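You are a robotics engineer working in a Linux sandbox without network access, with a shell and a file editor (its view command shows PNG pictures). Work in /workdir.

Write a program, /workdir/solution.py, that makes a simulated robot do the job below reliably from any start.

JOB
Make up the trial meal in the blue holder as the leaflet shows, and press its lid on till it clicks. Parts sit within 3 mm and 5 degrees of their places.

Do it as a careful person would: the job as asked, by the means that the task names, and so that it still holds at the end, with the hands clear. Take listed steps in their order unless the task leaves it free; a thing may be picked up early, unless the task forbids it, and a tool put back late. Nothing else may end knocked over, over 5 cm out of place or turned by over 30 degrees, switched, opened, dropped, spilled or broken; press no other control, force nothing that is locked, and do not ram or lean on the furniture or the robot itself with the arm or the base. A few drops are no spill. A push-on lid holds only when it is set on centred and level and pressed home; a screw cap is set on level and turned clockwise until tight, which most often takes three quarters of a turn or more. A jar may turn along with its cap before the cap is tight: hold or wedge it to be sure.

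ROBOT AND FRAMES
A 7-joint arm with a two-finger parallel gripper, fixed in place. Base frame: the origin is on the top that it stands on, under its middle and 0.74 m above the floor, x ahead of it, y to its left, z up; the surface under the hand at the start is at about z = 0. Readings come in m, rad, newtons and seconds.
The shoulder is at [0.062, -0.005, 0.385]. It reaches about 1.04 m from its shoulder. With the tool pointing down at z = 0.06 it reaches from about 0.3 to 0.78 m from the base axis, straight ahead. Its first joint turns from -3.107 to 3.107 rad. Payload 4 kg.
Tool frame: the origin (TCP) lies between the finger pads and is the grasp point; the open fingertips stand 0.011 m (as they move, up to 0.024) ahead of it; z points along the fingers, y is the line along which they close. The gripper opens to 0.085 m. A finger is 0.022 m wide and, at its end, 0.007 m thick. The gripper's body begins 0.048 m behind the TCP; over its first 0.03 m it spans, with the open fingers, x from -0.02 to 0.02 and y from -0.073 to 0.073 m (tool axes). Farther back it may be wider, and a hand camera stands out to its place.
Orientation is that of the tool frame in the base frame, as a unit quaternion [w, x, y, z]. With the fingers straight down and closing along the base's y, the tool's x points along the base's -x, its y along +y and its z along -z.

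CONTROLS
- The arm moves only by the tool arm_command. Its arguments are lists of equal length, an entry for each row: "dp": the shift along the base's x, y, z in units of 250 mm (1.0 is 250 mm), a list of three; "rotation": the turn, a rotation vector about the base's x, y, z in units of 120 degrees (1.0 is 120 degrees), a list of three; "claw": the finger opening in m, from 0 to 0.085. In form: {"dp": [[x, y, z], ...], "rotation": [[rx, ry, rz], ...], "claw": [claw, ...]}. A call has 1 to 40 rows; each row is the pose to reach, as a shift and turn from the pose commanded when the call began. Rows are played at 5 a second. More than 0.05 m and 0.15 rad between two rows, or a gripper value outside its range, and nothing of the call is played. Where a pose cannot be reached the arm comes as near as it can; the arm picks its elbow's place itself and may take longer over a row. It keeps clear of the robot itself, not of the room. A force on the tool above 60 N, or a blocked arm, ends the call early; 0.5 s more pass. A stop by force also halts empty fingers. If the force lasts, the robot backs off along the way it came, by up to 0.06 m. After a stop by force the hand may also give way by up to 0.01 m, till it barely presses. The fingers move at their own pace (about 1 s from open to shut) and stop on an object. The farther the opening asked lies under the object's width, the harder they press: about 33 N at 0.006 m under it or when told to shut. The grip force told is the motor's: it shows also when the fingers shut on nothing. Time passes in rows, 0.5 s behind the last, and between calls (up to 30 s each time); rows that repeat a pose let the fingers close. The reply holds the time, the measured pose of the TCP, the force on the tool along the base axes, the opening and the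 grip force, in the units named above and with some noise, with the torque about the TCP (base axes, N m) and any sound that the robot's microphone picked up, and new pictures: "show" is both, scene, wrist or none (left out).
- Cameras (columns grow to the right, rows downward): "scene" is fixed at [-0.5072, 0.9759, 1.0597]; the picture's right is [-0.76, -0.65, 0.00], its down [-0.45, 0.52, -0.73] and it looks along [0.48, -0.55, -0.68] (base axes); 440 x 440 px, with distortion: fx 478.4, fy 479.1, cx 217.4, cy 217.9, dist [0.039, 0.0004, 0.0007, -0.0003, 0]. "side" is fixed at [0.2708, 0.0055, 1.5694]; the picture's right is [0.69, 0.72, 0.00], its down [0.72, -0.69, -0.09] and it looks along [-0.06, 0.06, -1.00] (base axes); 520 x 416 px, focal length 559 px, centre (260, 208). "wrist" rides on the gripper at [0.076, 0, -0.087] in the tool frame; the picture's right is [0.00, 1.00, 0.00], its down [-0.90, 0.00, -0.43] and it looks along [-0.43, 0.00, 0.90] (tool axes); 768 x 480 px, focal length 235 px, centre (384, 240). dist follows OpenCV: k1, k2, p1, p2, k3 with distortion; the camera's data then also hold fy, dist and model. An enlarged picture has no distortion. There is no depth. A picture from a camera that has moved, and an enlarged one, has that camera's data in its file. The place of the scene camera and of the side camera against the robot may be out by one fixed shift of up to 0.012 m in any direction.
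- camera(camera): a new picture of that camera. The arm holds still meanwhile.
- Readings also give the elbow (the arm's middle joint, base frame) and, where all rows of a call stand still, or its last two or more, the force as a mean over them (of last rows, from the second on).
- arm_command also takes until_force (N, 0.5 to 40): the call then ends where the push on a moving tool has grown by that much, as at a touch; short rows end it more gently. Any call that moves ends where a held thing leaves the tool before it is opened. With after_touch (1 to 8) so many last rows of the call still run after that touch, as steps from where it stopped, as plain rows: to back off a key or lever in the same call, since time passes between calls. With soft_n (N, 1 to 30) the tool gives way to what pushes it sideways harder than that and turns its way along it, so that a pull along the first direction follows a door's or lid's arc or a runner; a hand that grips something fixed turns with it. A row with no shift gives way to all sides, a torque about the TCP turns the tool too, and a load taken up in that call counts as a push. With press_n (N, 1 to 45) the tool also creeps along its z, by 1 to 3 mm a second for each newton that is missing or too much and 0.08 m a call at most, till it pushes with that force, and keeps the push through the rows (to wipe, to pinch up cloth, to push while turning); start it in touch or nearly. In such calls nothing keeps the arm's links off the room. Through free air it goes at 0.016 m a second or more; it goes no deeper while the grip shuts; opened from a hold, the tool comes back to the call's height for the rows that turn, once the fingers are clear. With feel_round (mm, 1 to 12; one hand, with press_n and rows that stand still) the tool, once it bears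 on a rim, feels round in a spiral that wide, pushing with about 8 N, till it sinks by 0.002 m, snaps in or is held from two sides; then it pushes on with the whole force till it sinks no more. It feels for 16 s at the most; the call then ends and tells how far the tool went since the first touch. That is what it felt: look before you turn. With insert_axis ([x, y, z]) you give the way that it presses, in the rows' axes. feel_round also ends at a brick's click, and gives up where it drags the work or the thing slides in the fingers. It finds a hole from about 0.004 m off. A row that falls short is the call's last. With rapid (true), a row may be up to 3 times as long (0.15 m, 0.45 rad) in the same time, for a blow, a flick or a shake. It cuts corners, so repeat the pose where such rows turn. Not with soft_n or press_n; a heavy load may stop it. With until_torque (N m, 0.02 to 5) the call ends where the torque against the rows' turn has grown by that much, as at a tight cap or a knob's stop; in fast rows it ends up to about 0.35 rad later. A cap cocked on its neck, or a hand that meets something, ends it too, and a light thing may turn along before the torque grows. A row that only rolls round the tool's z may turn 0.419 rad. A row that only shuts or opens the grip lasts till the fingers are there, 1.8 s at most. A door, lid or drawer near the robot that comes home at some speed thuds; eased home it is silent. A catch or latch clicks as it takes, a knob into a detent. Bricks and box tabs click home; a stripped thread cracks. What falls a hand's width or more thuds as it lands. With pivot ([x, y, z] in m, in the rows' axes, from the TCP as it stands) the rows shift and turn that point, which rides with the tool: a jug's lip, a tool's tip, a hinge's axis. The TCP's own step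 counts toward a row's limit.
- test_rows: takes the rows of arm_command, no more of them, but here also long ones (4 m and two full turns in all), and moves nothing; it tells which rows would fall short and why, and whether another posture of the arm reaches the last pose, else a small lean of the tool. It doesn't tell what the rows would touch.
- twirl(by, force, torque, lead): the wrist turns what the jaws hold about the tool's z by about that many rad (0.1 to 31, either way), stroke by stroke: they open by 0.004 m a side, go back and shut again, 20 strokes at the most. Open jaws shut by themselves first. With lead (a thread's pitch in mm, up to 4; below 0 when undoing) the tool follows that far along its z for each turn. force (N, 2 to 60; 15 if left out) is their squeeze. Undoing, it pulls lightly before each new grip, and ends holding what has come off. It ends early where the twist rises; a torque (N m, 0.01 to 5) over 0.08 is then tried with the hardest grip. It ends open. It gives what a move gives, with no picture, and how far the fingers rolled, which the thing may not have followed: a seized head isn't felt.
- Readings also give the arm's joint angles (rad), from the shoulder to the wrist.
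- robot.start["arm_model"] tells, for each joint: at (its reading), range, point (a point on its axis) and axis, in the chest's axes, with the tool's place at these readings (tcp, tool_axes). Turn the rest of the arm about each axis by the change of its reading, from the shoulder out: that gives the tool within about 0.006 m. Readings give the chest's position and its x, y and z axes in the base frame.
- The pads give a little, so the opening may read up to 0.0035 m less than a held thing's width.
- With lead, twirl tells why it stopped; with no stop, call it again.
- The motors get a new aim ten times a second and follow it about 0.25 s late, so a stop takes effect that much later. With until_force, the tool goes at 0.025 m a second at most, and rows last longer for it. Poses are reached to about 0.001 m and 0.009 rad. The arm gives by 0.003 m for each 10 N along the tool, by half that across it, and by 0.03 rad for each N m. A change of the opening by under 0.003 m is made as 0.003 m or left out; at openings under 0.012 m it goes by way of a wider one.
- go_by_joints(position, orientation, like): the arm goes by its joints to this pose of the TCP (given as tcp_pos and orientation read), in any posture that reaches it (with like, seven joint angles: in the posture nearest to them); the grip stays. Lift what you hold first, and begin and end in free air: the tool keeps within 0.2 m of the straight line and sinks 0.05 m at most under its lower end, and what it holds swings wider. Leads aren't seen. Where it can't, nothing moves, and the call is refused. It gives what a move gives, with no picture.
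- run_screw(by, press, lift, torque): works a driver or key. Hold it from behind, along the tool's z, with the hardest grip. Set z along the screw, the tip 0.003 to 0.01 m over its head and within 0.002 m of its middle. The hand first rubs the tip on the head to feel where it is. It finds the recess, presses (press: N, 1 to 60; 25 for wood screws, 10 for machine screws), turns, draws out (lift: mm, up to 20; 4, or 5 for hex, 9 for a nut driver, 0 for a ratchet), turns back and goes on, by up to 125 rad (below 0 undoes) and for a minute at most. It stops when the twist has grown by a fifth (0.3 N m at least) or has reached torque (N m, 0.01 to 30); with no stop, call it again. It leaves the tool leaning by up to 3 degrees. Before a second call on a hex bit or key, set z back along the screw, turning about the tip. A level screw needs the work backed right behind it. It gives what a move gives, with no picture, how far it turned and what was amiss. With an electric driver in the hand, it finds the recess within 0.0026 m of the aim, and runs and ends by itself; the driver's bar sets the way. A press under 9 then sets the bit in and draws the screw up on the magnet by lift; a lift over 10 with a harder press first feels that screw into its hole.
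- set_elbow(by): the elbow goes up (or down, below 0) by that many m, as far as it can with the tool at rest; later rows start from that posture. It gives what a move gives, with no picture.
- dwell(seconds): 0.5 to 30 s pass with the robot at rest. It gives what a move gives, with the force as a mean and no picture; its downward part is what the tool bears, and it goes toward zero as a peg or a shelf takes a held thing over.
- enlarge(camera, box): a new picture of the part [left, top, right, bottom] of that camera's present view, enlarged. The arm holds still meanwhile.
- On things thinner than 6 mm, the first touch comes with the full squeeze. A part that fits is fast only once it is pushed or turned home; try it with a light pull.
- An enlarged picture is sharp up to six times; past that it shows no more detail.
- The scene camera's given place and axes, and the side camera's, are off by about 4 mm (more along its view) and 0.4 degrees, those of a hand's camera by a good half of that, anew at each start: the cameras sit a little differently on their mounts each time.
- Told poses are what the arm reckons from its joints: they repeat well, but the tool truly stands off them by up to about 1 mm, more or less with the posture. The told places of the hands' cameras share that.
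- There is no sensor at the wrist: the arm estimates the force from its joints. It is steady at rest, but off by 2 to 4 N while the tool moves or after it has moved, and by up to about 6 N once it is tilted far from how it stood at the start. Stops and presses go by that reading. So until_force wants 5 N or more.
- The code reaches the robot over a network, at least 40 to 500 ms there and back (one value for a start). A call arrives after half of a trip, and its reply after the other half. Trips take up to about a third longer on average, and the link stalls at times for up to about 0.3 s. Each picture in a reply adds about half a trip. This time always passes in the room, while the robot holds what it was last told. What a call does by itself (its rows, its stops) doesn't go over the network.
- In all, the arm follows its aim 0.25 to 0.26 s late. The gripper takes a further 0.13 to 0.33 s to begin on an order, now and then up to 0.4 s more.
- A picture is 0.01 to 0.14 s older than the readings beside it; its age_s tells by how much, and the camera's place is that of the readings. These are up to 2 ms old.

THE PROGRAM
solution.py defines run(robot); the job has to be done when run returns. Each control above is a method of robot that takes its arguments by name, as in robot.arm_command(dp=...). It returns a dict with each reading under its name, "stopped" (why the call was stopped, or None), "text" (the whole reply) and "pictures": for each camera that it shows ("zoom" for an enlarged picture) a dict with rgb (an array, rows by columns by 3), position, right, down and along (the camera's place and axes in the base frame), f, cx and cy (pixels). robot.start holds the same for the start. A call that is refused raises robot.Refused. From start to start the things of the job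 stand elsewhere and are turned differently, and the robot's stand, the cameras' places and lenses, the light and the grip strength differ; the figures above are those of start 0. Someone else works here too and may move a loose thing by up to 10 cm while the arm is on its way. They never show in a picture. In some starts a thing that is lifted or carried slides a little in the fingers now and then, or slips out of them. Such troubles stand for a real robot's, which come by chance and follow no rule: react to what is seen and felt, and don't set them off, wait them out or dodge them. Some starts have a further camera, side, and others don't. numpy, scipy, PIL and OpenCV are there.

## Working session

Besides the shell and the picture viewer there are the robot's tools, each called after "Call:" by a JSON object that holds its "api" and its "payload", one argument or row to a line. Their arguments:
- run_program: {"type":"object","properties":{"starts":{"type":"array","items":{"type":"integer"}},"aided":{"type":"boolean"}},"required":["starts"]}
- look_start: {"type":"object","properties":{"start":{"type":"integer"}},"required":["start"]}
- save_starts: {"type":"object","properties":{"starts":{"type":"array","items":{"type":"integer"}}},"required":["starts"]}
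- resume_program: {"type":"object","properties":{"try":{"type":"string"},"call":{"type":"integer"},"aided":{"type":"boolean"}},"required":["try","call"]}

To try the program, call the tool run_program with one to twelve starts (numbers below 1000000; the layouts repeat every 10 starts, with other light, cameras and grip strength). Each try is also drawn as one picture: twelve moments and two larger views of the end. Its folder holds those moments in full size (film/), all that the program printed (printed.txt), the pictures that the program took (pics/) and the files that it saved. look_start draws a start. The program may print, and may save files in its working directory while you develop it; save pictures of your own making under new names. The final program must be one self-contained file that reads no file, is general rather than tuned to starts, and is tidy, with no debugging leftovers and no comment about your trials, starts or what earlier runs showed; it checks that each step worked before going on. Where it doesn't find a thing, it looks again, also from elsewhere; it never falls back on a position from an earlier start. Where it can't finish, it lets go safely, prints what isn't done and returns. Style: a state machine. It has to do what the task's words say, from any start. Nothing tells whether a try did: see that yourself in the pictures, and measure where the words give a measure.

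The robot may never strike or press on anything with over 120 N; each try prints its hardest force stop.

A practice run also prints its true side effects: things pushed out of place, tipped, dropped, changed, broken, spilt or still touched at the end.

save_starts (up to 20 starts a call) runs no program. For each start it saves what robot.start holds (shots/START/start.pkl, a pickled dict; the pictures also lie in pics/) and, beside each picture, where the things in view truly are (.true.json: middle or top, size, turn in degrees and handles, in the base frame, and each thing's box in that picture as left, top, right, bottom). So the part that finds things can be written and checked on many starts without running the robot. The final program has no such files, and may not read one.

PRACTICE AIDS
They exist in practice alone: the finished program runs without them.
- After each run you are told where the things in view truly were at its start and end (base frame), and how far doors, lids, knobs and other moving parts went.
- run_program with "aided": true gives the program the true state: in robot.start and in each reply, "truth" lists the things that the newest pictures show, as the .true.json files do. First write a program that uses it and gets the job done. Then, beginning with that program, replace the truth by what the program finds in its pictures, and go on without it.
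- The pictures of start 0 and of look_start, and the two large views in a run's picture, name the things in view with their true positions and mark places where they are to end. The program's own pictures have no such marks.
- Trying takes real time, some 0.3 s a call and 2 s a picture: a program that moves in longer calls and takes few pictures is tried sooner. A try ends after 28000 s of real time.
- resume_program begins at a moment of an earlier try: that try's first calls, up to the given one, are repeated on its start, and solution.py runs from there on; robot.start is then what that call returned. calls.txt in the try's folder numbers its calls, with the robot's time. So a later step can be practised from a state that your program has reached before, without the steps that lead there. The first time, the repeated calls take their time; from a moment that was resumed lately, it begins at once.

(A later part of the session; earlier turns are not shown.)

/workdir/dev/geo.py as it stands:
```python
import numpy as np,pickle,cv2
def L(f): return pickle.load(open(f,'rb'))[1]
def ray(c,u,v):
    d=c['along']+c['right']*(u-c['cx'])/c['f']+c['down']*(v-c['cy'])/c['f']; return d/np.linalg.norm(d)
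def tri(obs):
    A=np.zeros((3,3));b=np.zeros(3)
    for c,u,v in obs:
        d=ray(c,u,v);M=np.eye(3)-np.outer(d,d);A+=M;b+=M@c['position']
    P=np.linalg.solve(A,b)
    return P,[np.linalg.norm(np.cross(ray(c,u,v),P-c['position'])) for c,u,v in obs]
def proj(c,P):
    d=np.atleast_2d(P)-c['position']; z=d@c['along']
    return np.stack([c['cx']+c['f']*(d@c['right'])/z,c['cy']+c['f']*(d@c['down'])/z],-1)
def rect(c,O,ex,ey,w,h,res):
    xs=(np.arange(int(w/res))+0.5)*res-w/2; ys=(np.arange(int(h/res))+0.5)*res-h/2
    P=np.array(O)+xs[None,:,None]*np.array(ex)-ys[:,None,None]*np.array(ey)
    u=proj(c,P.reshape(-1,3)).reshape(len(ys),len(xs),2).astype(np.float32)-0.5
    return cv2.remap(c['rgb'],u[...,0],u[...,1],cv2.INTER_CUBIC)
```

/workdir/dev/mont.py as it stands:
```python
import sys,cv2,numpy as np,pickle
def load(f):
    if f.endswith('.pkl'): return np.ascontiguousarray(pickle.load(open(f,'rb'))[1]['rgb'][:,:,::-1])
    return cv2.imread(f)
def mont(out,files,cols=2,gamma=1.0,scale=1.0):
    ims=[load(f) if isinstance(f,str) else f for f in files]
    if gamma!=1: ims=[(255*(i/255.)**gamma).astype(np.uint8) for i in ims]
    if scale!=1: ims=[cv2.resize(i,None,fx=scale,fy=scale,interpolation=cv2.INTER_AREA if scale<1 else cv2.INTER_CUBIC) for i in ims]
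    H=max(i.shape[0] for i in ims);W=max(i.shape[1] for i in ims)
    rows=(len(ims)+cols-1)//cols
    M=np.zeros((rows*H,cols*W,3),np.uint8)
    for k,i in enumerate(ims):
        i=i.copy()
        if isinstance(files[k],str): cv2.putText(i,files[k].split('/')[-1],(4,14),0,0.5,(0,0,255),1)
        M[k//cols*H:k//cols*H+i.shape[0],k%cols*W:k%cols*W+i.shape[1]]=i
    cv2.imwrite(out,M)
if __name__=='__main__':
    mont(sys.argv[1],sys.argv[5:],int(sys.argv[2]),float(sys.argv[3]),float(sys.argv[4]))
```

```bash
cd /workdir; cat dev/hooks.py dev/sh.sh dev/final.py dev/e2.py dev/meta.py; cat dev/explib.py | head -60
```

```text
# ======================= development hooks (not part of the final program) =======================
import pickle as _pk, sys as _sys, traceback as _tb, json as _json, os as _os, time as _time
np.set_printoptions(precision=4, suppress=True, linewidth=250)
_LOG = open('log.txt', 'w', buffering=1)
_S = dict(n=0, state='', t=0.0, job=None, truth=None)
def log(*a): print(f"{_S['t']:6.1f}", *a, file=_LOG)
class _Spy:
    def __init__(s, r): s.r = r; s.start = r.start; s.Refused = r.Refused; s.calls = 0
    def __getattr__(s, name):
        f = getattr(s.r, name)
        def call(**kw):
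            s.calls += 1
            try: o = f(**kw)
            except s.Refused as e:
                log('REFUSED', name, e); raise
            _S['t'] = o.get('time_s', _S['t'])
            if 'truth' in o: _S['truth'] = o['truth']
            if name in ('arm_command', 'go_by_joints'):
                extra = {k: v for k, v in kw.items() if k not in ('dp', 'rotation', 'claw', 'like', 'position', 'orientation')}
                log(f'  #{s.calls}', name[:3], len(kw.get('dp', [])), extra or '', o['tcp_pos'], 'w', o['gripper_width'], o['grip_force'], 'F', o['wrist_force'], 'q', np.round(o['joint angles'], 2).tolist(), (o['stopped'] or '')[:70], o.get('heard', ''), 'REACH' if 'out of reach' in o['text'] else '')
            for cam, p in o.get('pictures', {}).items():
                j = _S['job']; c = j.scene; n = f"p{s.calls:04d}_{_S['state']}"
                cv2.imwrite(n + '.png', p['rgb'][..., ::-1], [cv2.IMWRITE_PNG_COMPRESSION, 1])
                _pk.dump(dict(pic={k: v for k, v in p.items() if k != 'rgb'}, truth=o.get('truth'), shift=j.camera.shift, error=j.camera.error.copy(), white=j.camera.white, pose=j.arm.pose, width=j.arm.reading['gripper_width'],
                              food=j.piece.food.name if j.piece else None, foot=j.piece.foot.copy() if j.piece else None, slot=j.slot, spot=j.spot, load=None if j.load is None else (j.load.foot.copy(), j.load.yaw, j.load.lean),
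                              holder=c.holder, tray=c.tray, lid=c.lid, leaflet=c.leaflet, t=_S['t']), open(n + '.pkl', 'wb'))
                log(f'  #{s.calls} PIC', n)
            return o
        return call
def _near(name, p):
    T = [t for t in (_S['truth'] or []) if name in t['name']]
    if not T or p is None: return ''
    t = min(T, key=lambda t: apart(t['centre'], p))
    return f"err {np.round((np.array(p[:2]) - t['centre'][:2]) * 1000, 1)} z {t['foot_top_z'][0]} tilt {t['tilt']} yaw {t['yaw']}"
def _uv(p, slot, c): return np.round(((p - slot) @ turn(c.tray[3]))[:2] * 1000, 1).tolist()
def _wrap(name):
    f = getattr(Job, name)
    def state(self):
        c = self.scene
        _S['state'], _S['job'] = name, self; log('STATE', name, (self.piece.food.name, self.piece.foot) if self.piece else ''); c0 = _time.process_time()
        try: return f(self)
        except Trouble as e:
            log('TROUBLE', name, e); raise
        finally:
            if name in ('begin', 'survey', 'search'):
                log(' holder', c.holder, 'err', self.camera.error, 'leaflet', c.leaflet, 'tray', c.tray, 'lid', c.lid, 'mats', [(m.centre, np.round(m.half, 3)) for m in c.mats])
                for p in c.loose: log('   ', p.food.name, p.foot, round(float(p.score), 3), _near(p.food.name, p.foot))
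            if name == 'inspect' and self.seated:
                log(' tray', np.round(local(c.tray[:3], c.holder)[:2] * 1000, 1), round(np.degrees(wrap(c.tray[3] - c.holder[3])), 1), _near('tray', c.tray))
                log(' inside', len(c.inside), ' '.join(f"{fd.name[0]}{k}{_uv(p.foot, s, c)}{'' if p.score > 0.6 else '?%.2f' % p.score}" for fd in RECIPE for k, (s, p) in enumerate(c.filling(fd)) if p))
            if name == 'fetch_food' and self.piece:
                log(' piece', self.piece.foot, np.round(self.piece.tilt, 2), _near(self.piece.food.name, self.piece.foot), 'k', round(self.arm.stiffness), 'lean', round(np.degrees(self.arm.pose[4])), 'foot', self.load and self.load.foot)
            if _time.process_time() - c0 > 3: log(' cpu', round(_time.process_time() - c0, 1))
    state.__name__ = name
    setattr(Job, name, state)
for _n in 'begin survey search fetch_tray seat_tray inspect fetch_food place_food put_aside nudge fetch_lid press_lid check_lid recover finish'.split():
    if hasattr(Job, _n): _wrap(_n)
def _tap(cls, name, show):
    f = getattr(cls, name)
    def g(*a, **k):
        r = f(*a, **k); log('  ', name, show(r, *a)); return r
    setattr(cls, name, g)
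_tap(Job, 'slide', lambda r, *a: np.round(r * 1000, 1))
_tap(Job, 'lower_flat', lambda r, *a: round(r * 1000, 1))
_tap(Job, 'carry_food', lambda r, j, spot: f"off {_uv(spot, j.slot, j.scene) if j.slot is not None else spot} drop {1000 * ((r[:3] + hand_axes(r) @ j.load.foot)[2] - spot[2]):.1f} hd {np.degrees(wrap(r[3] - j.scene.holder[3])):.0f} lean {np.degrees(r[4]):.0f}")
_rf = red_food
def red_food(views, foot):
    r = _rf(views, foot)
    T = [t for t in (_S['truth'] or []) if 'meatball' in t['name'] or 'gravy' in t['name']]
    log('   red_food', r.name, 'truth', T and min(T, key=lambda t: apart(t['centre'], foot))['name'], 'scores', round(fit_piece(views, MEATBALL, foot).score, 2), round(fit_tilted(views, GRAVY, foot).score, 2), 'redness', round(float(redness(views, foot + UP * 0.016)), 3))
    return r
_run = run
def run(robot):
    try: _run(_Spy(robot))
    except Exception:
        log(_tb.format_exc()); print(_tb.format_exc()[-900:])


def resumed(robot, meta):
    """A job in the state of an earlier try (for experiments)."""
    Camera.__init__ = lambda self, start: None
    j = Job(robot); c = j.scene; _S['job'] = j
    j.camera.shift, j.camera.error, j.camera.white = (np.array(meta[k]) for k in ('shift', 'error', 'white'))
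    j.camera.white = j.camera.white.astype(np.float32)
    c.holder, c.tray, c.lid, c.leaflet = (None if meta[k] is None else np.array(meta[k]) for k in ('holder', 'tray', 'lid', 'leaflet'))
    j.seated = True; j.arm.claw = meta['width']
    return j
#!/bin/bash
# short view of a log: last 'inside' entries only
grep -v '  #' $1/log.txt | grep -v "^ *[0-9.]*     " | grep -v "STATE inspect\|STATE place_food\| tray \[\| cpu \| holder \[" | sed -E "s/array\(//; s/\]\)\)/]/; s/frozen //; s/ +/ /g" | awk '/ inside /{s=$1" in "$3; for(i=4;i<NF;i+=2){k=substr($i,1,2); v=$i $(i+1); t=v; gsub(/[a-z][0-9]\[|\].*/,"",t); split(t,a,","); if(!(k in X) || (a[1]-X[k])^2+(a[2]-Y[k])^2>1.5 || v ~ /\?/) s=s" "v; X[k]=a[1]; Y[k]=a[2]}; print s; next} {print}' | cut -c1-170
from lib import *
# true end state of aided runs, in the tray's frame
for d in sys.argv[1:]:
    M=[m for m in metas(d+'/p*_inspect.pkl')]+[m for m in metas(d+'/p*_check_lid.pkl')]; T=M[-1]['truth']; s=int(d.rstrip('/').split('start')[1]); h=holder_of(s)
    tr=next(t for t in T if 'tray' in t['name']); fr=np.r_[tr['centre'][:2],0,h[3]]; out=[]; worst=0
    for f in RECIPE:
        for k,sl in enumerate(f.slots):
            t=near(T,f.name,put((*sl,0),fr))
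            if t is None: out.append(f'{f.name[0]}{k} --'); continue
            e=(local(np.array(t['centre']),fr)[:2]-sl)*1000; worst=max(worst,np.hypot(*e)); out.append(f"{f.name[0]}{k}({e[0]:.1f},{e[1]:.1f})"+(f"t{t['tilt']}" if t['tilt']>1 else '')+('!!' if np.hypot(*e)>2.5 else ''))
    print(s,'tray',(local(fr[:3],h)[:2]*1000).round(1),f'worst {worst:.1f}',' '.join(out))
META = {'shift': [0.000174, -0.0007, -0.000148], 'error': [0.001477, -0.000605, -3.1e-05, 0.002802, 0.004268, 0.001986], 'white': [0.9701089859008789, 1.0328949689865112, 1.0], 'holder': [0.239583, 0.199942, 0.0, 4.713212], 'tray': [0.239263, 0.200141, 0.008, 4.713034], 'lid': [0.298515, -0.021259, 0.0, 6.284009], 'leaflet': [0.483697, 0.18782, 0.0, 4.852015], 'width': 0.0341}

def _run(robot):
    j = resumed(robot, META); c = j.scene; arm = j.arm
    j.inspect()
    for p in c.inside:
        if p.food.signal == 'red': p.food = GRAVY if local(p.foot, c.tray)[1] < -0.015 else MEATBALL
    j.inspect()
    arm.grip(0.0)
    H = turn(c.tray[3]); food, k = MEATBALL, 5
    trials = [('top', 0.001, 6, 180), ('top', 0.001, 6, 0), ('top', 0.002, 6, 180), ('top', 0.002, 6, 0), ('top', 0.0015, 9, 180), ('top', 0.0015, 9, 0),
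              ('face', 0.0025, 2.5, 180), ('face', 0.0025, 2.5, 0), ('face', 0.0025, 2.5, 0), ('face', 0.0025, 2.5, 180), ('face', 0.0025, 2.5, 90),
              ('edge', 0.005, 2.5, 180), ('edge', 0.005, 2.5, 0), ('edge', 0.005, 2.5, 0), ('edge', 0.005, 2.5, 180), ('edge', 0.005, 2.5, 90)]
    for mode, bite, way, deg in trials:
        slot, p = c.filling(food)[k]; before = [q.foot.copy() for _, q in c.filling(food)]
        b = c.tray[3] + np.radians(deg); ahead = turn(b)[:, 0]; r = np.sqrt(0.015 ** 2 - (0.015 - bite) ** 2) * (mode != 'top')
        at = p.foot + UP * (0.030 - bite) - r * ahead
        if mode == 'top': poses = poses_with((0, 0, tip(0.0)), at, [b, b + np.pi], [0])
        if mode == 'face': poses = np.r_[poses_with((0, 0.0065, tip(0.0)), at, [b + np.pi / 2], [0]), poses_with((0, -0.0065, tip(0.0)), at, [b - np.pi / 2], [0])]
        if mode == 'edge': poses = np.r_[poses_with((0.0096, 0, tip(0.0)), at, [b], [0.35]), poses_with((-0.0096, 0, tip(0.0)), at, [b + np.pi], [-0.35])]
        poses = poses[reachable(poses) & reachable(raised(poses, 0.03))]
        if len(poses) == 0: log('TRIAL unreachable'); continue
        pose = poses[strain(poses).argmin()]; sh = np.r_[ahead, 0, 0] / 1000; back = 0 if mode == 'top' else 0.7
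        room = clearance(pose - back * sh, hand_balls(0.0), c.near(p.foot, p))
        j.move(raised(pose, 0.03)); arm.follow(arm.line(raised(pose - back * sh, 0.008)), True)
        arm.play([raised(pose - back * sh, z) for z in (0.005, 0.002, 0.001, 0, 0)]); F0 = arm.reading['wrist_force']
        arm.play([pose + sh * s for s in list(np.linspace(-back, way, 7)) + [way] * 2])
        F = arm.reading['wrist_force']; moved = (arm.tcp - pose[:3]) @ turn(b)
        arm.play([raised(arm.pose, z) for z in (0.001, 0.003, 0.008, 0.016, 0.03)])
        j.inspect(); after = [q.foot for _, q in c.filling(food)]; dd = (np.array(after) - before) @ turn(b) * 1000
        t = min((t for t in _S['truth'] if food.name in t['name']), key=lambda t: apart(t['centre'], after[k]))
        log('TRIAL', mode, bite, 'way', way, deg, 'room', round(room * 1000, 1), 'hand', np.round(moved * 1000, 1), 'F', F0, F, 'piece', np.round(dd[k, :2], 1), 'others', np.abs(dd[:k, :2]).max().round(1), 'tilt', t['tilt'], 'now', _uv(after[k], slot, c))
import sys,pickle,numpy as np
m=pickle.load(open(sys.argv[1],'rb'))
print('META =',{k:(None if m[k] is None else np.round(m[k],6).tolist()) for k in ('shift','error','white','holder','tray','lid','leaflet','width')})
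import numpy as np, cv2, pickle
from scipy.spatial.transform import Rotation as Rot
def quat2R(q): return Rot.from_quat([q[1],q[2],q[3],q[0]]).as_matrix()
def down(yaw, tilt=0.0):
    # camera side points to -(cos yaw, sin yaw); tilt>0 swings the fingers forward
    return Rot.from_euler('z',yaw).as_matrix() @ Rot.from_euler('y',-tilt).as_matrix() @ np.diag([-1.,1,-1])
class Arm:
    def __init__(s,robot):
        s.r=robot; s.last=robot.start; s.p=np.array(s.last['tcp_pos']); s.R=quat2R(s.last['orientation']); s.claw=0.085; s.log=[]
    def go(s,p=None,R=None,claw=None,step=0.04,rstep=0.13,hold=1,**kw):
        p=s.p if p is None else np.array(p,float); R=s.R if R is None else R
        if claw is not None: s.claw=claw
        while True:
            d=p-s.p; rv=Rot.from_matrix(R@s.R.T).as_rotvec()
            n=int(max(1,np.ceil(np.linalg.norm(d)/step),np.ceil(np.linalg.norm(rv)/rstep)))
            m=min(n,40-hold)
            fr=[(i+1)/n for i in range(m)]+([1.0]*hold if m==n else [])
            o=s.r.arm_command(dp=[(d*f/0.25).tolist() for f in fr],rotation=[(rv*f/np.radians(120)).tolist() for f in fr],claw=[s.claw]*len(fr),**kw)
            s.last=o
            if o['stopped']:
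                s.p=np.array(o['tcp_pos']); s.R=quat2R(o['orientation']); print('STOP',o['text']); return o
            s.p=s.p+d*fr[-1]; s.R=Rot.from_rotvec(rv*fr[-1]).as_matrix()@s.R
            if m==n: break
        err=np.array(o['tcp_pos'])-s.p
        print('at',np.round(s.p,4),'err mm',np.round(err*1000,1),'rot',np.round(np.degrees(Rot.from_matrix(quat2R(o['orientation'])@s.R.T).as_rotvec()),2),'q',o['joint angles'],'F',o['wrist_force'],'w',o['gripper_width'],o['grip_force'],'t',o['time_s'])
        return o
    def snap(s,name,cam='wrist',box=None):
        o=s.r.camera(camera=cam) if box is None else s.r.enlarge(camera=cam,box=box)
        p=list(o['pictures'].values())[0]
        s.log.append((name,p,{k:v for k,v in o.items() if k!='pictures'}))
        pickle.dump(s.log[-1],open(name+'.pkl','wb'))
        return p
def project(c,P):
    d=np.atleast_2d(P)-c['position']; z=d@c['along']
    return np.stack([c['cx']+c['f']*(d@c['right'])/z,c['cy']+c['f']*(d@c['down'])/z],1)
def wcam(p,R):
    return dict(position=p+R@np.array([0.076,0,-0.087]),right=R@np.array([0,1.,0]),down=R@np.array([-0.9027,0,-0.4302]),along=R@np.array([-0.4302,0,0.9027]),f=235.2,cx=384.,cy=240.)
def zbox(c,ctr,r):
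    ctr=np.array(ctr); r=np.array(r)*np.ones(3)
    P=np.array([ctr+r*np.array([i,j,k]) for i in(-1,1) for j in (-1,1) for k in (-1,1)])
    u=project(c,P); lo=u.min(0); hi=u.max(0); W,H=(768,480) if 'rgb' not in c else c['rgb'].shape[1::-1]
    return [int(max(0,lo[0])),int(max(0,lo[1])),int(min(W,hi[0])),int(min(H,hi[1]))]
def zoom(a,name,ctr,r):
    return a.snap(name,box=zbox(wcam(a.p,a.R),ctr,r))
class Kin:
    def __init__(s,start):
        m=start['arm_model']; s.q0=np.array(m['at']); s.lim=np.array(m['range'])
        C=np.array(start['chest axes']).T; o=np.array(start['chest position'])
        s.pt=np.array(m['point'])@C.T+o; s.ax=np.array(m['axis'])@C.T; s.ax/=np.linalg.norm(s.ax,axis=1)[:,None]
        s.tcp=np.array(start['tcp_pos']); s.R0=quat2R(start['orientation'])
    def fk(s,q):
        R=np.eye(3);t=np.zeros(3);P=[];A=[]
        for i in range(7):
            P.append(R@s.pt[i]+t);A.append(R@s.ax[i])
            r=Rot.from_rotvec(s.ax[i]*(q[i]-s.q0[i])).as_matrix()
            t=t+R@(s.pt[i]-r@s.pt[i]);R=R@r
        return R@s.tcp+t,R@s.R0,np.array(P),np.array(A)
    def ik(s,p,R):
        w=p-R[:,2]*0.3095-s.pt[1]*[1,0,1]
        q=np.array([np.arctan2(w[1],w[0]),0.6,0,1.5,0,1.0,0.])
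```

```bash
cd /workdir; grep -B3 -A1 "left the tool" runs/01[0-6]_*/log.txt | cut -c1-260 | sed 's#runs/##; s#/log.txt##; s/ q \[[^]]*\]//' | head -90
```

```text
015_start32- 420.3   #267 PIC p0267_fetch_food
015_start32- 422.1   #268 arm 5  [0.1884, -0.1673, 0.0663] w 0.0632 0.0 F [0.5, 0.5, 1.4]   
015_start32- 423.7   #269 arm 5 {'until_force': 6} [0.1883, -0.1671, 0.0431] w 0.0632 0.1 F [1.1, -0.1, 2.0]   
015_start32: 425.9   #270 arm 3  [0.1884, -0.1672, 0.0435] w 0.0476 0.9 F [1.1, -0.2, 2.0] stopped in row 3: the held thing left the tool; the commanded pose is now the measured one  
015_start32- 427.0   #271 arm 3  [0.1885, -0.1671, 0.0435] w 0.0456 4.9 F [1.3, 0.0, 2.8]   
--
015_start32- 500.5   #318 arm 4  [0.3909, -0.2543, 0.0671] w 0.0629 0.1 F [0.0, -0.6, 0.1]   
015_start32- 501.2   #319 arm 1  [0.391, -0.2544, 0.0672] w 0.0629 0.1 F [-0.1, -0.7, 0.2]   
015_start32- 502.8   #320 arm 5 {'until_force': 6} [0.3899, -0.2557, 0.0441] w 0.0629 0.0 F [0.9, -0.1, 0.8]   
015_start32: 505.1   #321 arm 3  [0.3899, -0.2557, 0.0436] w 0.0537 0.1 F [1.3, -0.7, 0.1] stopped in row 3: the held thing left the tool; the commanded pose is now the measured one  
015_start32- 506.2   #322 arm 3  [0.39, -0.2558, 0.044] w 0.0445 2.1 F [1.7, -1.6, 1.5]   
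--
015_start34- 413.7   #252 arm 4  [0.1959, -0.2161, 0.0671] w 0.0636 0.0 F [-0.8, 1.2, -0.7]   
015_start34- 414.5   #253 arm 1  [0.1959, -0.216, 0.0671] w 0.0636 0.0 F [-0.8, 1.0, -0.7]   
015_start34- 416.1   #254 arm 5 {'until_force': 6} [0.1966, -0.2158, 0.0438] w 0.0636 0.2 F [-0.9, 0.8, 0.0]   
015_start34: 418.5   #255 arm 3  [0.1961, -0.2161, 0.0436] w 0.0452 5.5 F [-0.3, 1.4, 0.3] stopped in row 3: the held thing left the tool; the commanded pose is now the measured one  
015_start34- 419.7   #256 arm 3  [0.1962, -0.2162, 0.0437] w 0.0452 4.8 F [0.2, 1.2, 0.5]   
--
015_start34- 440.3   #269 PIC p0269_fetch_food
015_start34- 442.3   #270 arm 5  [0.5197, -0.228, 0.0654] w 0.0628 0.0 F [0.8, 1.0, 0.2]   
015_start34- 443.9   #271 arm 5 {'until_force': 6} [0.5201, -0.2277, 0.0418] w 0.0628 0.0 F [0.2, 1.8, 0.1]   
015_start34: 445.7   #272 arm 3  [0.5201, -0.2276, 0.0428] w 0.0444 1.0 F [0.5, 1.3, 1.9] stopped in row 3: the held thing left the tool; the commanded pose is now the measured one  
015_start34- 446.9   #273 arm 3  [0.5201, -0.2277, 0.0433] w 0.0444 1.0 F [0.4, 0.7, 1.0]   
--
015_start35- 285.7  cpu 0.5
015_start35- 285.7 STATE place_food ('meatball', array([0.7394, 0.4382, 0.008 ]))
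015_start35- 287.9   #160 arm 6  [0.733, 0.4351, 0.0905] w 0.0288 11.0 F [0.1, -0.8, -0.4]   
015_start35: 292.2   #161 arm 19  [0.4139, 0.031, 0.0906] w 0.0252 0.1 F [-0.9, 1.0, 1.4] stopped in row 19: the held thing left the tool; the commanded pose is now the measured one  
015_start35: 292.2 TROUBLE place_food stopped in row 19: the held thing left the tool; the commanded pose is now the measured one
015_start35- 292.2  cpu 0.1
--
015_start39- 371.2   #224 arm 1  [0.0696, -0.17, 0.0656] w 0.0627 0.0 F [-0.4, -0.6, 1.4]   
015_start39- 372.6   #225 arm 4  [0.0706, -0.1696, 0.0653] w 0.0627 0.1 F [-1.0, 0.0, 1.5]   
015_start39- 374.2   #226 arm 5 {'until_force': 6} [0.0706, -0.1694, 0.0418] w 0.0627 0.1 F [-1.0, -1.1, 1.1]   
015_start39: 376.5   #227 arm 3  [0.0705, -0.1698, 0.042] w 0.0455 5.7 F [-0.3, -1.1, 1.2] stopped in row 3: the held thing left the tool; the commanded pose is now the measured one  
015_start39- 377.8   #228 arm 3  [0.0704, -0.1698, 0.0421] w 0.0449 3.7 F [-0.5, -0.9, 1.0]   
--
016_start40- 396.2    red_food gravy pellet truth gravy pellet scores [0.68, 0.87] redness 0.404
016_start40- 399.2   #224 arm 5  [0.4333, -0.1912, 0.0591] w 0.0464 0.1 F [0.1, 0.6, 0.0]   
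016_start40- 400.8   #225 arm 5 {'until_force': 6.0} [0.4326, -0.1913, 0.0349] w 0.0464 0.0 F [-0.1, 0.2, 0.4]   
016_start40: 403.7   #226 arm 3  [0.4331, -0.1912, 0.0349] w 0.0352 1.2 F [0.7, -0.1, -0.4] stopped in row 3: the held thing left the tool; the commanded pose is   
016_start40- 405.4   #227 arm 3  [0.4331, -0.1912, 0.035] w 0.0273 1.4 F [0.7, 0.0, -0.4]   
--
016_start40- 506.8   #279 arm 6 {'until_force': 6.0} [0.3419, -0.27, 0.0484] w 0.0631 0.0 F [-0.1, 0.0, 0.7]   
016_start40- 509.1   #280 arm 3  [0.3419, -0.2699, 0.0485] w 0.0431 0.0 F [0.0, 0.3, 0.7]   
016_start40- 510.2   #281 arm 3  [0.3423, -0.2701, 0.0493] w 0.0405 3.3 F [0.9, -0.2, 2.4]   
016_start40: 511.2   #282 arm 6  [0.3415, -0.2696, 0.0697] w 0.0387 0.2 F [-0.3, 0.4, -1.3] stopped in row 3: the held thing left the tool; the commanded pose is   
016_start40: 511.2 TROUBLE fetch_food stopped in row 3: the held thing left the tool; the commanded pose is now the measured one
016_start40- 511.2  piece [ 0.3408 -0.2689  0.01  ] [0. 0.] err [1.8 1.1] z -0.004 tilt 21 yaw -29.0 k 2943 lean 4 foot [0.0012 0.     0.0382]
--
016_start40- 675.9   #368 arm 4  [0.3381, -0.2736, 0.0754] w 0.0627 0.1 F [0.0, 0.6, 0.7]   
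016_start40- 677.7   #369 arm 6 {'until_force': 6.0} [0.3381, -0.2738, 0.0464] w 0.0627 0.1 F [0.2, 0.5, 0.6]   
016_start40- 679.3   #370 arm 3  [0.338, -0.2736, 0.0467] w 0.044 2.3 F [1.6, 0.5, 1.6]   
016_start40: 680.2   #371 arm 6  [0.3383, -0.2732, 0.0681] w 0.0429 0.1 F [0.3, 0.0, -2.2] stopped in row 3: the held thing left the tool; the commanded pose is   
016_start40: 680.2 TROUBLE fetch_food stopped in row 3: the held thing left the tool; the commanded pose is now the measured one
016_start40- 680.2  piece [ 0.337  -0.2728  0.008 ] [0. 0.] err [1.  0.2] z -0.003 tilt 19 yaw -31.0 k 2943 lean 4 foot [0.0012 0.     0.0382]
--
016_start40- 751.8   #406 arm 4  [0.3371, -0.2749, 0.0751] w 0.0627 0.1 F [-0.1, 0.1, 1.0]   
016_start40- 753.6   #407 arm 6 {'until_force': 6.0} [0.3367, -0.2751, 0.0456] w 0.0627 0.0 F [0.0, 0.2, 0.3]   
016_start40- 755.2   #408 arm 3  [0.3372, -0.2752, 0.047] w 0.0436 0.8 F [-0.4, 0.6, 2.3]   
016_start40: 757.8   #409 arm 3  [0.3376, -0.2754, 0.0481] w 0.04 0.5 F [0.4, -0.1, 1.7] stopped in row 3: the held thing left the tool; the commanded pose is   
016_start40- 759.0   #410 arm 3  [0.3375, -0.2754, 0.0481] w 0.04 0.1 F [0.5, -0.2, 1.5]   
--
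016_start40- 833.5   #449 arm 1  [0.3348, -0.2807, 0.0756] w 0.0627 0.1 F [0.1, 1.0, 0.3]   
016_start40- 835.2   #450 arm 6 {'until_force': 6.0} [0.3358, -0.2808, 0.0458] w 0.0627 0.1 F [-0.4, -0.3, 0.8]   
016_start40- 837.0   #451 arm 3  [0.3357, -0.2807, 0.0457] w 0.0444 2.9 F [-0.3, 0.7, 0.0]   
016_start40: 838.0   #452 arm 6  [0.3359, -0.2804, 0.0682] w 0.0429 0.1 F [-0.1, 1.9, -2.2] stopped in row 3: the held thing left the tool; the commanded pose is   
016_start40: 838.0 TROUBLE fetch_food stopped in row 3: the held thing left the tool; the commanded pose is now the measured one
016_start40- 838.0  piece [ 0.3344 -0.2798  0.008 ] [0. 0.] err [ 0.4 -0.8] z -0.003 tilt 15 yaw -34.0 k 2943 lean 4 foot [0.0012 0.     0.0382]
--
016_start41- 770.5   #389 arm 4  [0.4028, -0.12, 0.0558] w 0.0461 0.0 F [-4.2, -1.1, -0.5]   
016_start41- 772.1   #390 arm 5 {'until_force': 6.0} [0.4026, -0.1205, 0.0323] w 0.0461 0.1 F [-0.6, 0.4, -1.2]   
016_start41- 773.7   #391 arm 3  [0.4026, -0.1203, 0.0325] w 0.0275 3.5 F [-0.4, 0.5, -0.8]   
016_start41: 775.2   #392 arm 6  [0.4026, -0.1203, 0.0868] w 0.0264 0.1 F [-3.5, 0.1, -1.0] stopped in row 5: the held thing left the tool; the commanded pose is   
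016_start41: 775.2 TROUBLE fetch_food stopped in row 5: the held thing left the tool; the commanded pose is now the measured one
016_start41- 775.2  piece [ 0.4014 -0.1195  0.    ] [0. 0.] err [-0.6  1.5] z 0.0 tilt 0 yaw -109.0 k 2524 lean 4 foot [0.0006 0.     0.0323]
--
016_start41- 903.1    red_food gravy pellet truth gravy pellet scores [0.7, 1.0] redness 0.385
016_start41- 906.2   #454 arm 4  [0.0784, -0.3874, 0.0689] w 0.0464 0.0 F [-2.0, -0.6, -0.3]   
016_start41- 907.8   #455 arm 5 {'until_force': 6.0} [0.0781, -0.3872, 0.0448] w 0.0464 0.1 F [-0.9, -1.9, -0.3]   
016_start41: 910.2   #456 arm 3  [0.0782, -0.3874, 0.0448] w 0.0273 2.8 F [-0.8, -1.7, -0.3] stopped in row 3: the held thing left the tool; the commanded pose is   
016_start41- 911.4   #457 arm 3  [0.0782, -0.3874, 0.0448] w 0.0275 3.7 F [-1.2, -1.8, -0.3]   
--
016_start41-1081.0   #541 arm 4  [0.3775, -0.1628, 0.0669] w 0.0632 0.0 F [-1.5, -0.3, -0.5]   
016_start41-1082.8   #542 arm 6 {'until_force': 6.0} [0.3774, -0.1627, 0.0379] w 0.0632 0.0 F [-0.5, -0.7, -0.1]   
016_start41-1084.4   #543 arm 3  [0.3775, -0.1627, 0.0381] w 0.0452 3.9 F [-0.5, -0.9, 0.3]   
016_start41:1087.1   #544 arm 6  [0.3776, -0.1625, 0.0951] w 0.0412 0.1 F [-1.8, 1.9, -0.5] stopped in row 6: the held thing left the tool; the commanded pose is   
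016_start41:1087.1 TROUBLE fetch_food stopped in row 6: the held thing left the tool; the commanded pose is now the measured one
016_start41-1087.1  piece [ 0.3747 -0.1615  0.    ] [0. 0.] err [1.7 4.5] z 0.0 tilt 0 yaw -1.0 k 1804 lean 8 foot [0.0024 0.     0.0381]
```

```bash
cd /workdir; grep -A40 "STATE fetch_lid" runs/016_start40/log.txt | cut -c1-220 | sed 's/ q \[[^]]*\]//' | head -60; cat dev/lib.py
```

```text
1144.2 STATE fetch_lid 
1149.2   #616 arm 16  [0.3577, -0.0969, 0.1835] w 0.0341 0.2 F [0.0, 0.5, 0.0]   
1149.2   #617 PIC p0617_fetch_lid
1151.2   #618 arm 6  [0.2681, -0.0773, 0.2094] w 0.0341 0.1 F [1.2, 0.4, 0.3]   
1151.2   #619 PIC p0619_fetch_lid
1153.0   #620 arm 3  [0.2682, -0.0773, 0.2093] w 0.046 0.0 F [1.3, 0.4, 0.2]   
1156.8   #621 arm 16  [0.3086, -0.0205, 0.0941] w 0.046 0.0 F [1.1, -1.0, 0.0]   
1157.6   #622 arm 1  [0.3086, -0.0204, 0.0943] w 0.046 0.0 F [1.0, -1.1, -0.2]   
1159.0   #623 arm 4  [0.31, -0.0205, 0.0944] w 0.046 0.0 F [0.4, -0.5, 0.7]   
1162.0   #624 arm 12 {'until_force': 6.0} [0.3101, -0.0203, 0.0362] w 0.046 0.1 F [0.6, 1.4, 1.1]   
1163.8   #625 arm 3  [0.31, -0.0201, 0.0362] w 0.022 25.2 F [1.0, 0.6, 0.8]   
1165.8   #626 arm 7  [0.3097, -0.02, 0.0959] w 0.022 24.9 F [-0.3, 0.1, -1.4]   
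1165.8 STATE press_lid 
1169.7   #627 arm 16  [0.2392, 0.2109, 0.1204] w 0.022 24.8 F [0.2, -1.7, -0.3]   
1169.7   #628 PIC p0628_press_lid
1169.7    slide [  1.1  -2.5 -50. ]
1171.3   #629 arm 4  [0.2397, 0.2085, 0.1182] w 0.022 24.5 F [-0.7, -0.1, 0.1]   
1172.1   #630 arm 1  [0.2395, 0.2072, 0.1184] w 0.022 25.3 F [0.1, 0.6, -0.3]   
1173.5   #631 arm 4  [0.2396, 0.2074, 0.1182] w 0.022 24.4 F [0.2, 0.5, -0.5]   
1175.1   #632 arm 5  [0.239, 0.2074, 0.0954] w 0.022 25.5 F [-0.7, 0.0, 0.6]   
1177.0   #633 arm 6 {'until_force': 6.0} [0.2398, 0.208, 0.0767] w 0.022 25.0 F [-0.5, -1.2, 2.7] stopped in row 6: the force on the tool changed by as much as was aske  
1177.0    lower_flat 3.5
1178.8   #634 arm 8 {'until_force': 20} [0.2396, 0.2082, 0.0752] w 0.022 24.7 F [-0.3, -0.9, 2.5] stopped in row 6: the force on the tool changed by as much as was aske snap 
1180.0   #635 arm 3  [0.2393, 0.2073, 0.0754] w 0.0449 0.0 F [-0.3, -0.2, 1.0]   
1181.4   #636 arm 4  [0.2393, 0.2074, 0.0912] w 0.0449 0.0 F [-1.7, 0.3, -2.6]   
1181.4 STATE check_lid 
1185.2   #637 arm 16  [0.315, 0.1991, 0.2017] w 0.0449 0.1 F [-1.2, -0.5, -0.9]   
1185.2   #638 PIC p0638_check_lid
1185.2 STATE finish 
1186.6   #639 arm 3  [0.3148, 0.1992, 0.2016] w 0.0449 0.1 F [-1.3, -0.4, -0.8]   
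import sys,glob,pickle,json,time,re
sys.path.insert(0,'/workdir/dev')
src=''.join(open(f).read() for f in sorted(glob.glob('/workdir/src/[0-9]*.py')))
open('/workdir/dev/whole.py','w').write(src)
from whole import *
from mont import mont
from geo import L
np.set_printoptions(precision=3,suppress=True,linewidth=200)
def truth_of(s):
    T={}
    for f in glob.glob(f'/workdir/shots/{s%10}/pics/*.true.json'):
        for t in json.load(open(f))['things']: T[(t['name'],tuple(t['centre']))]=t
    return list(T.values())
HOLD={0:(.24,.2,-90),2:(.24,.2,-90),3:(.24,.2,-90),4:(.24,.15,-90),8:(.24,.15,-90),1:(.3111,-.0283,-135),7:(.3111,-.0283,-135),5:(.3818,.0424,-135),6:(.3818,.0424,-135),9:(.3818,.0424,-135)}
def holder_of(s): h=HOLD[s%10]; return np.array([h[0],h[1],0,np.radians(h[2])])
class Cam:
    def __init__(s,shift=0,e=None): s.shift=shift; s.error=np.zeros(6) if e is None else e; s.white=np.ones(3,np.float32)
def gray(m,lo,hi): return cv2.cvtColor((np.nan_to_num((m-lo)/(hi-lo)).clip(0,1)*255).astype(np.uint8),cv2.COLOR_GRAY2BGR)
def draw(v,body,sig=None,reach=0.003,usable=None,gamma=0.8):
    im=np.ascontiguousarray((255*(np.nan_to_num(v.rgb)/255)**gamma)[...,::-1].astype(np.uint8))
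    h=cv2.convexHull((v.pixels(body)*8-4).astype(np.int32)); cv2.polylines(im,[h],True,(0,255,255),1,cv2.LINE_AA,3)
    if sig:
        for p in Outline(v,body,sig,reach,usable).found: cv2.circle(im,tuple((p*8-4).astype(int)),12,(255,0,255),-1,cv2.LINE_AA,3)
    return im
import os
CAL2=pickle.load(open('/workdir/dev/cal2.pkl','rb')) if os.path.exists('/workdir/dev/cal2.pkl') else {}
def loadp(f,error=None):
    if error is None: error=CAL2.get(os.path.dirname(f))
    d=pickle.load(open(f,'rb')); p=dict(d['pic']); p['rgb']=cv2.imread(f[:-4]+'.png')[...,::-1]
    c=Cam(d['shift'],d['error'] if error is None else error); c.white=d['white']; d['view']=View(p,c); d['file']=f; return d
def metas(pattern):
    for f in sorted(glob.glob(pattern)):
        d=pickle.load(open(f,'rb')); d['file']=f; yield d
def near(T,name,p):
    T=[t for t in T if name in t['name']]
    return min(T,key=lambda t:apart(t['centre'],p)) if T else None
FOODS={f.name:f for f in RECIPE}
```

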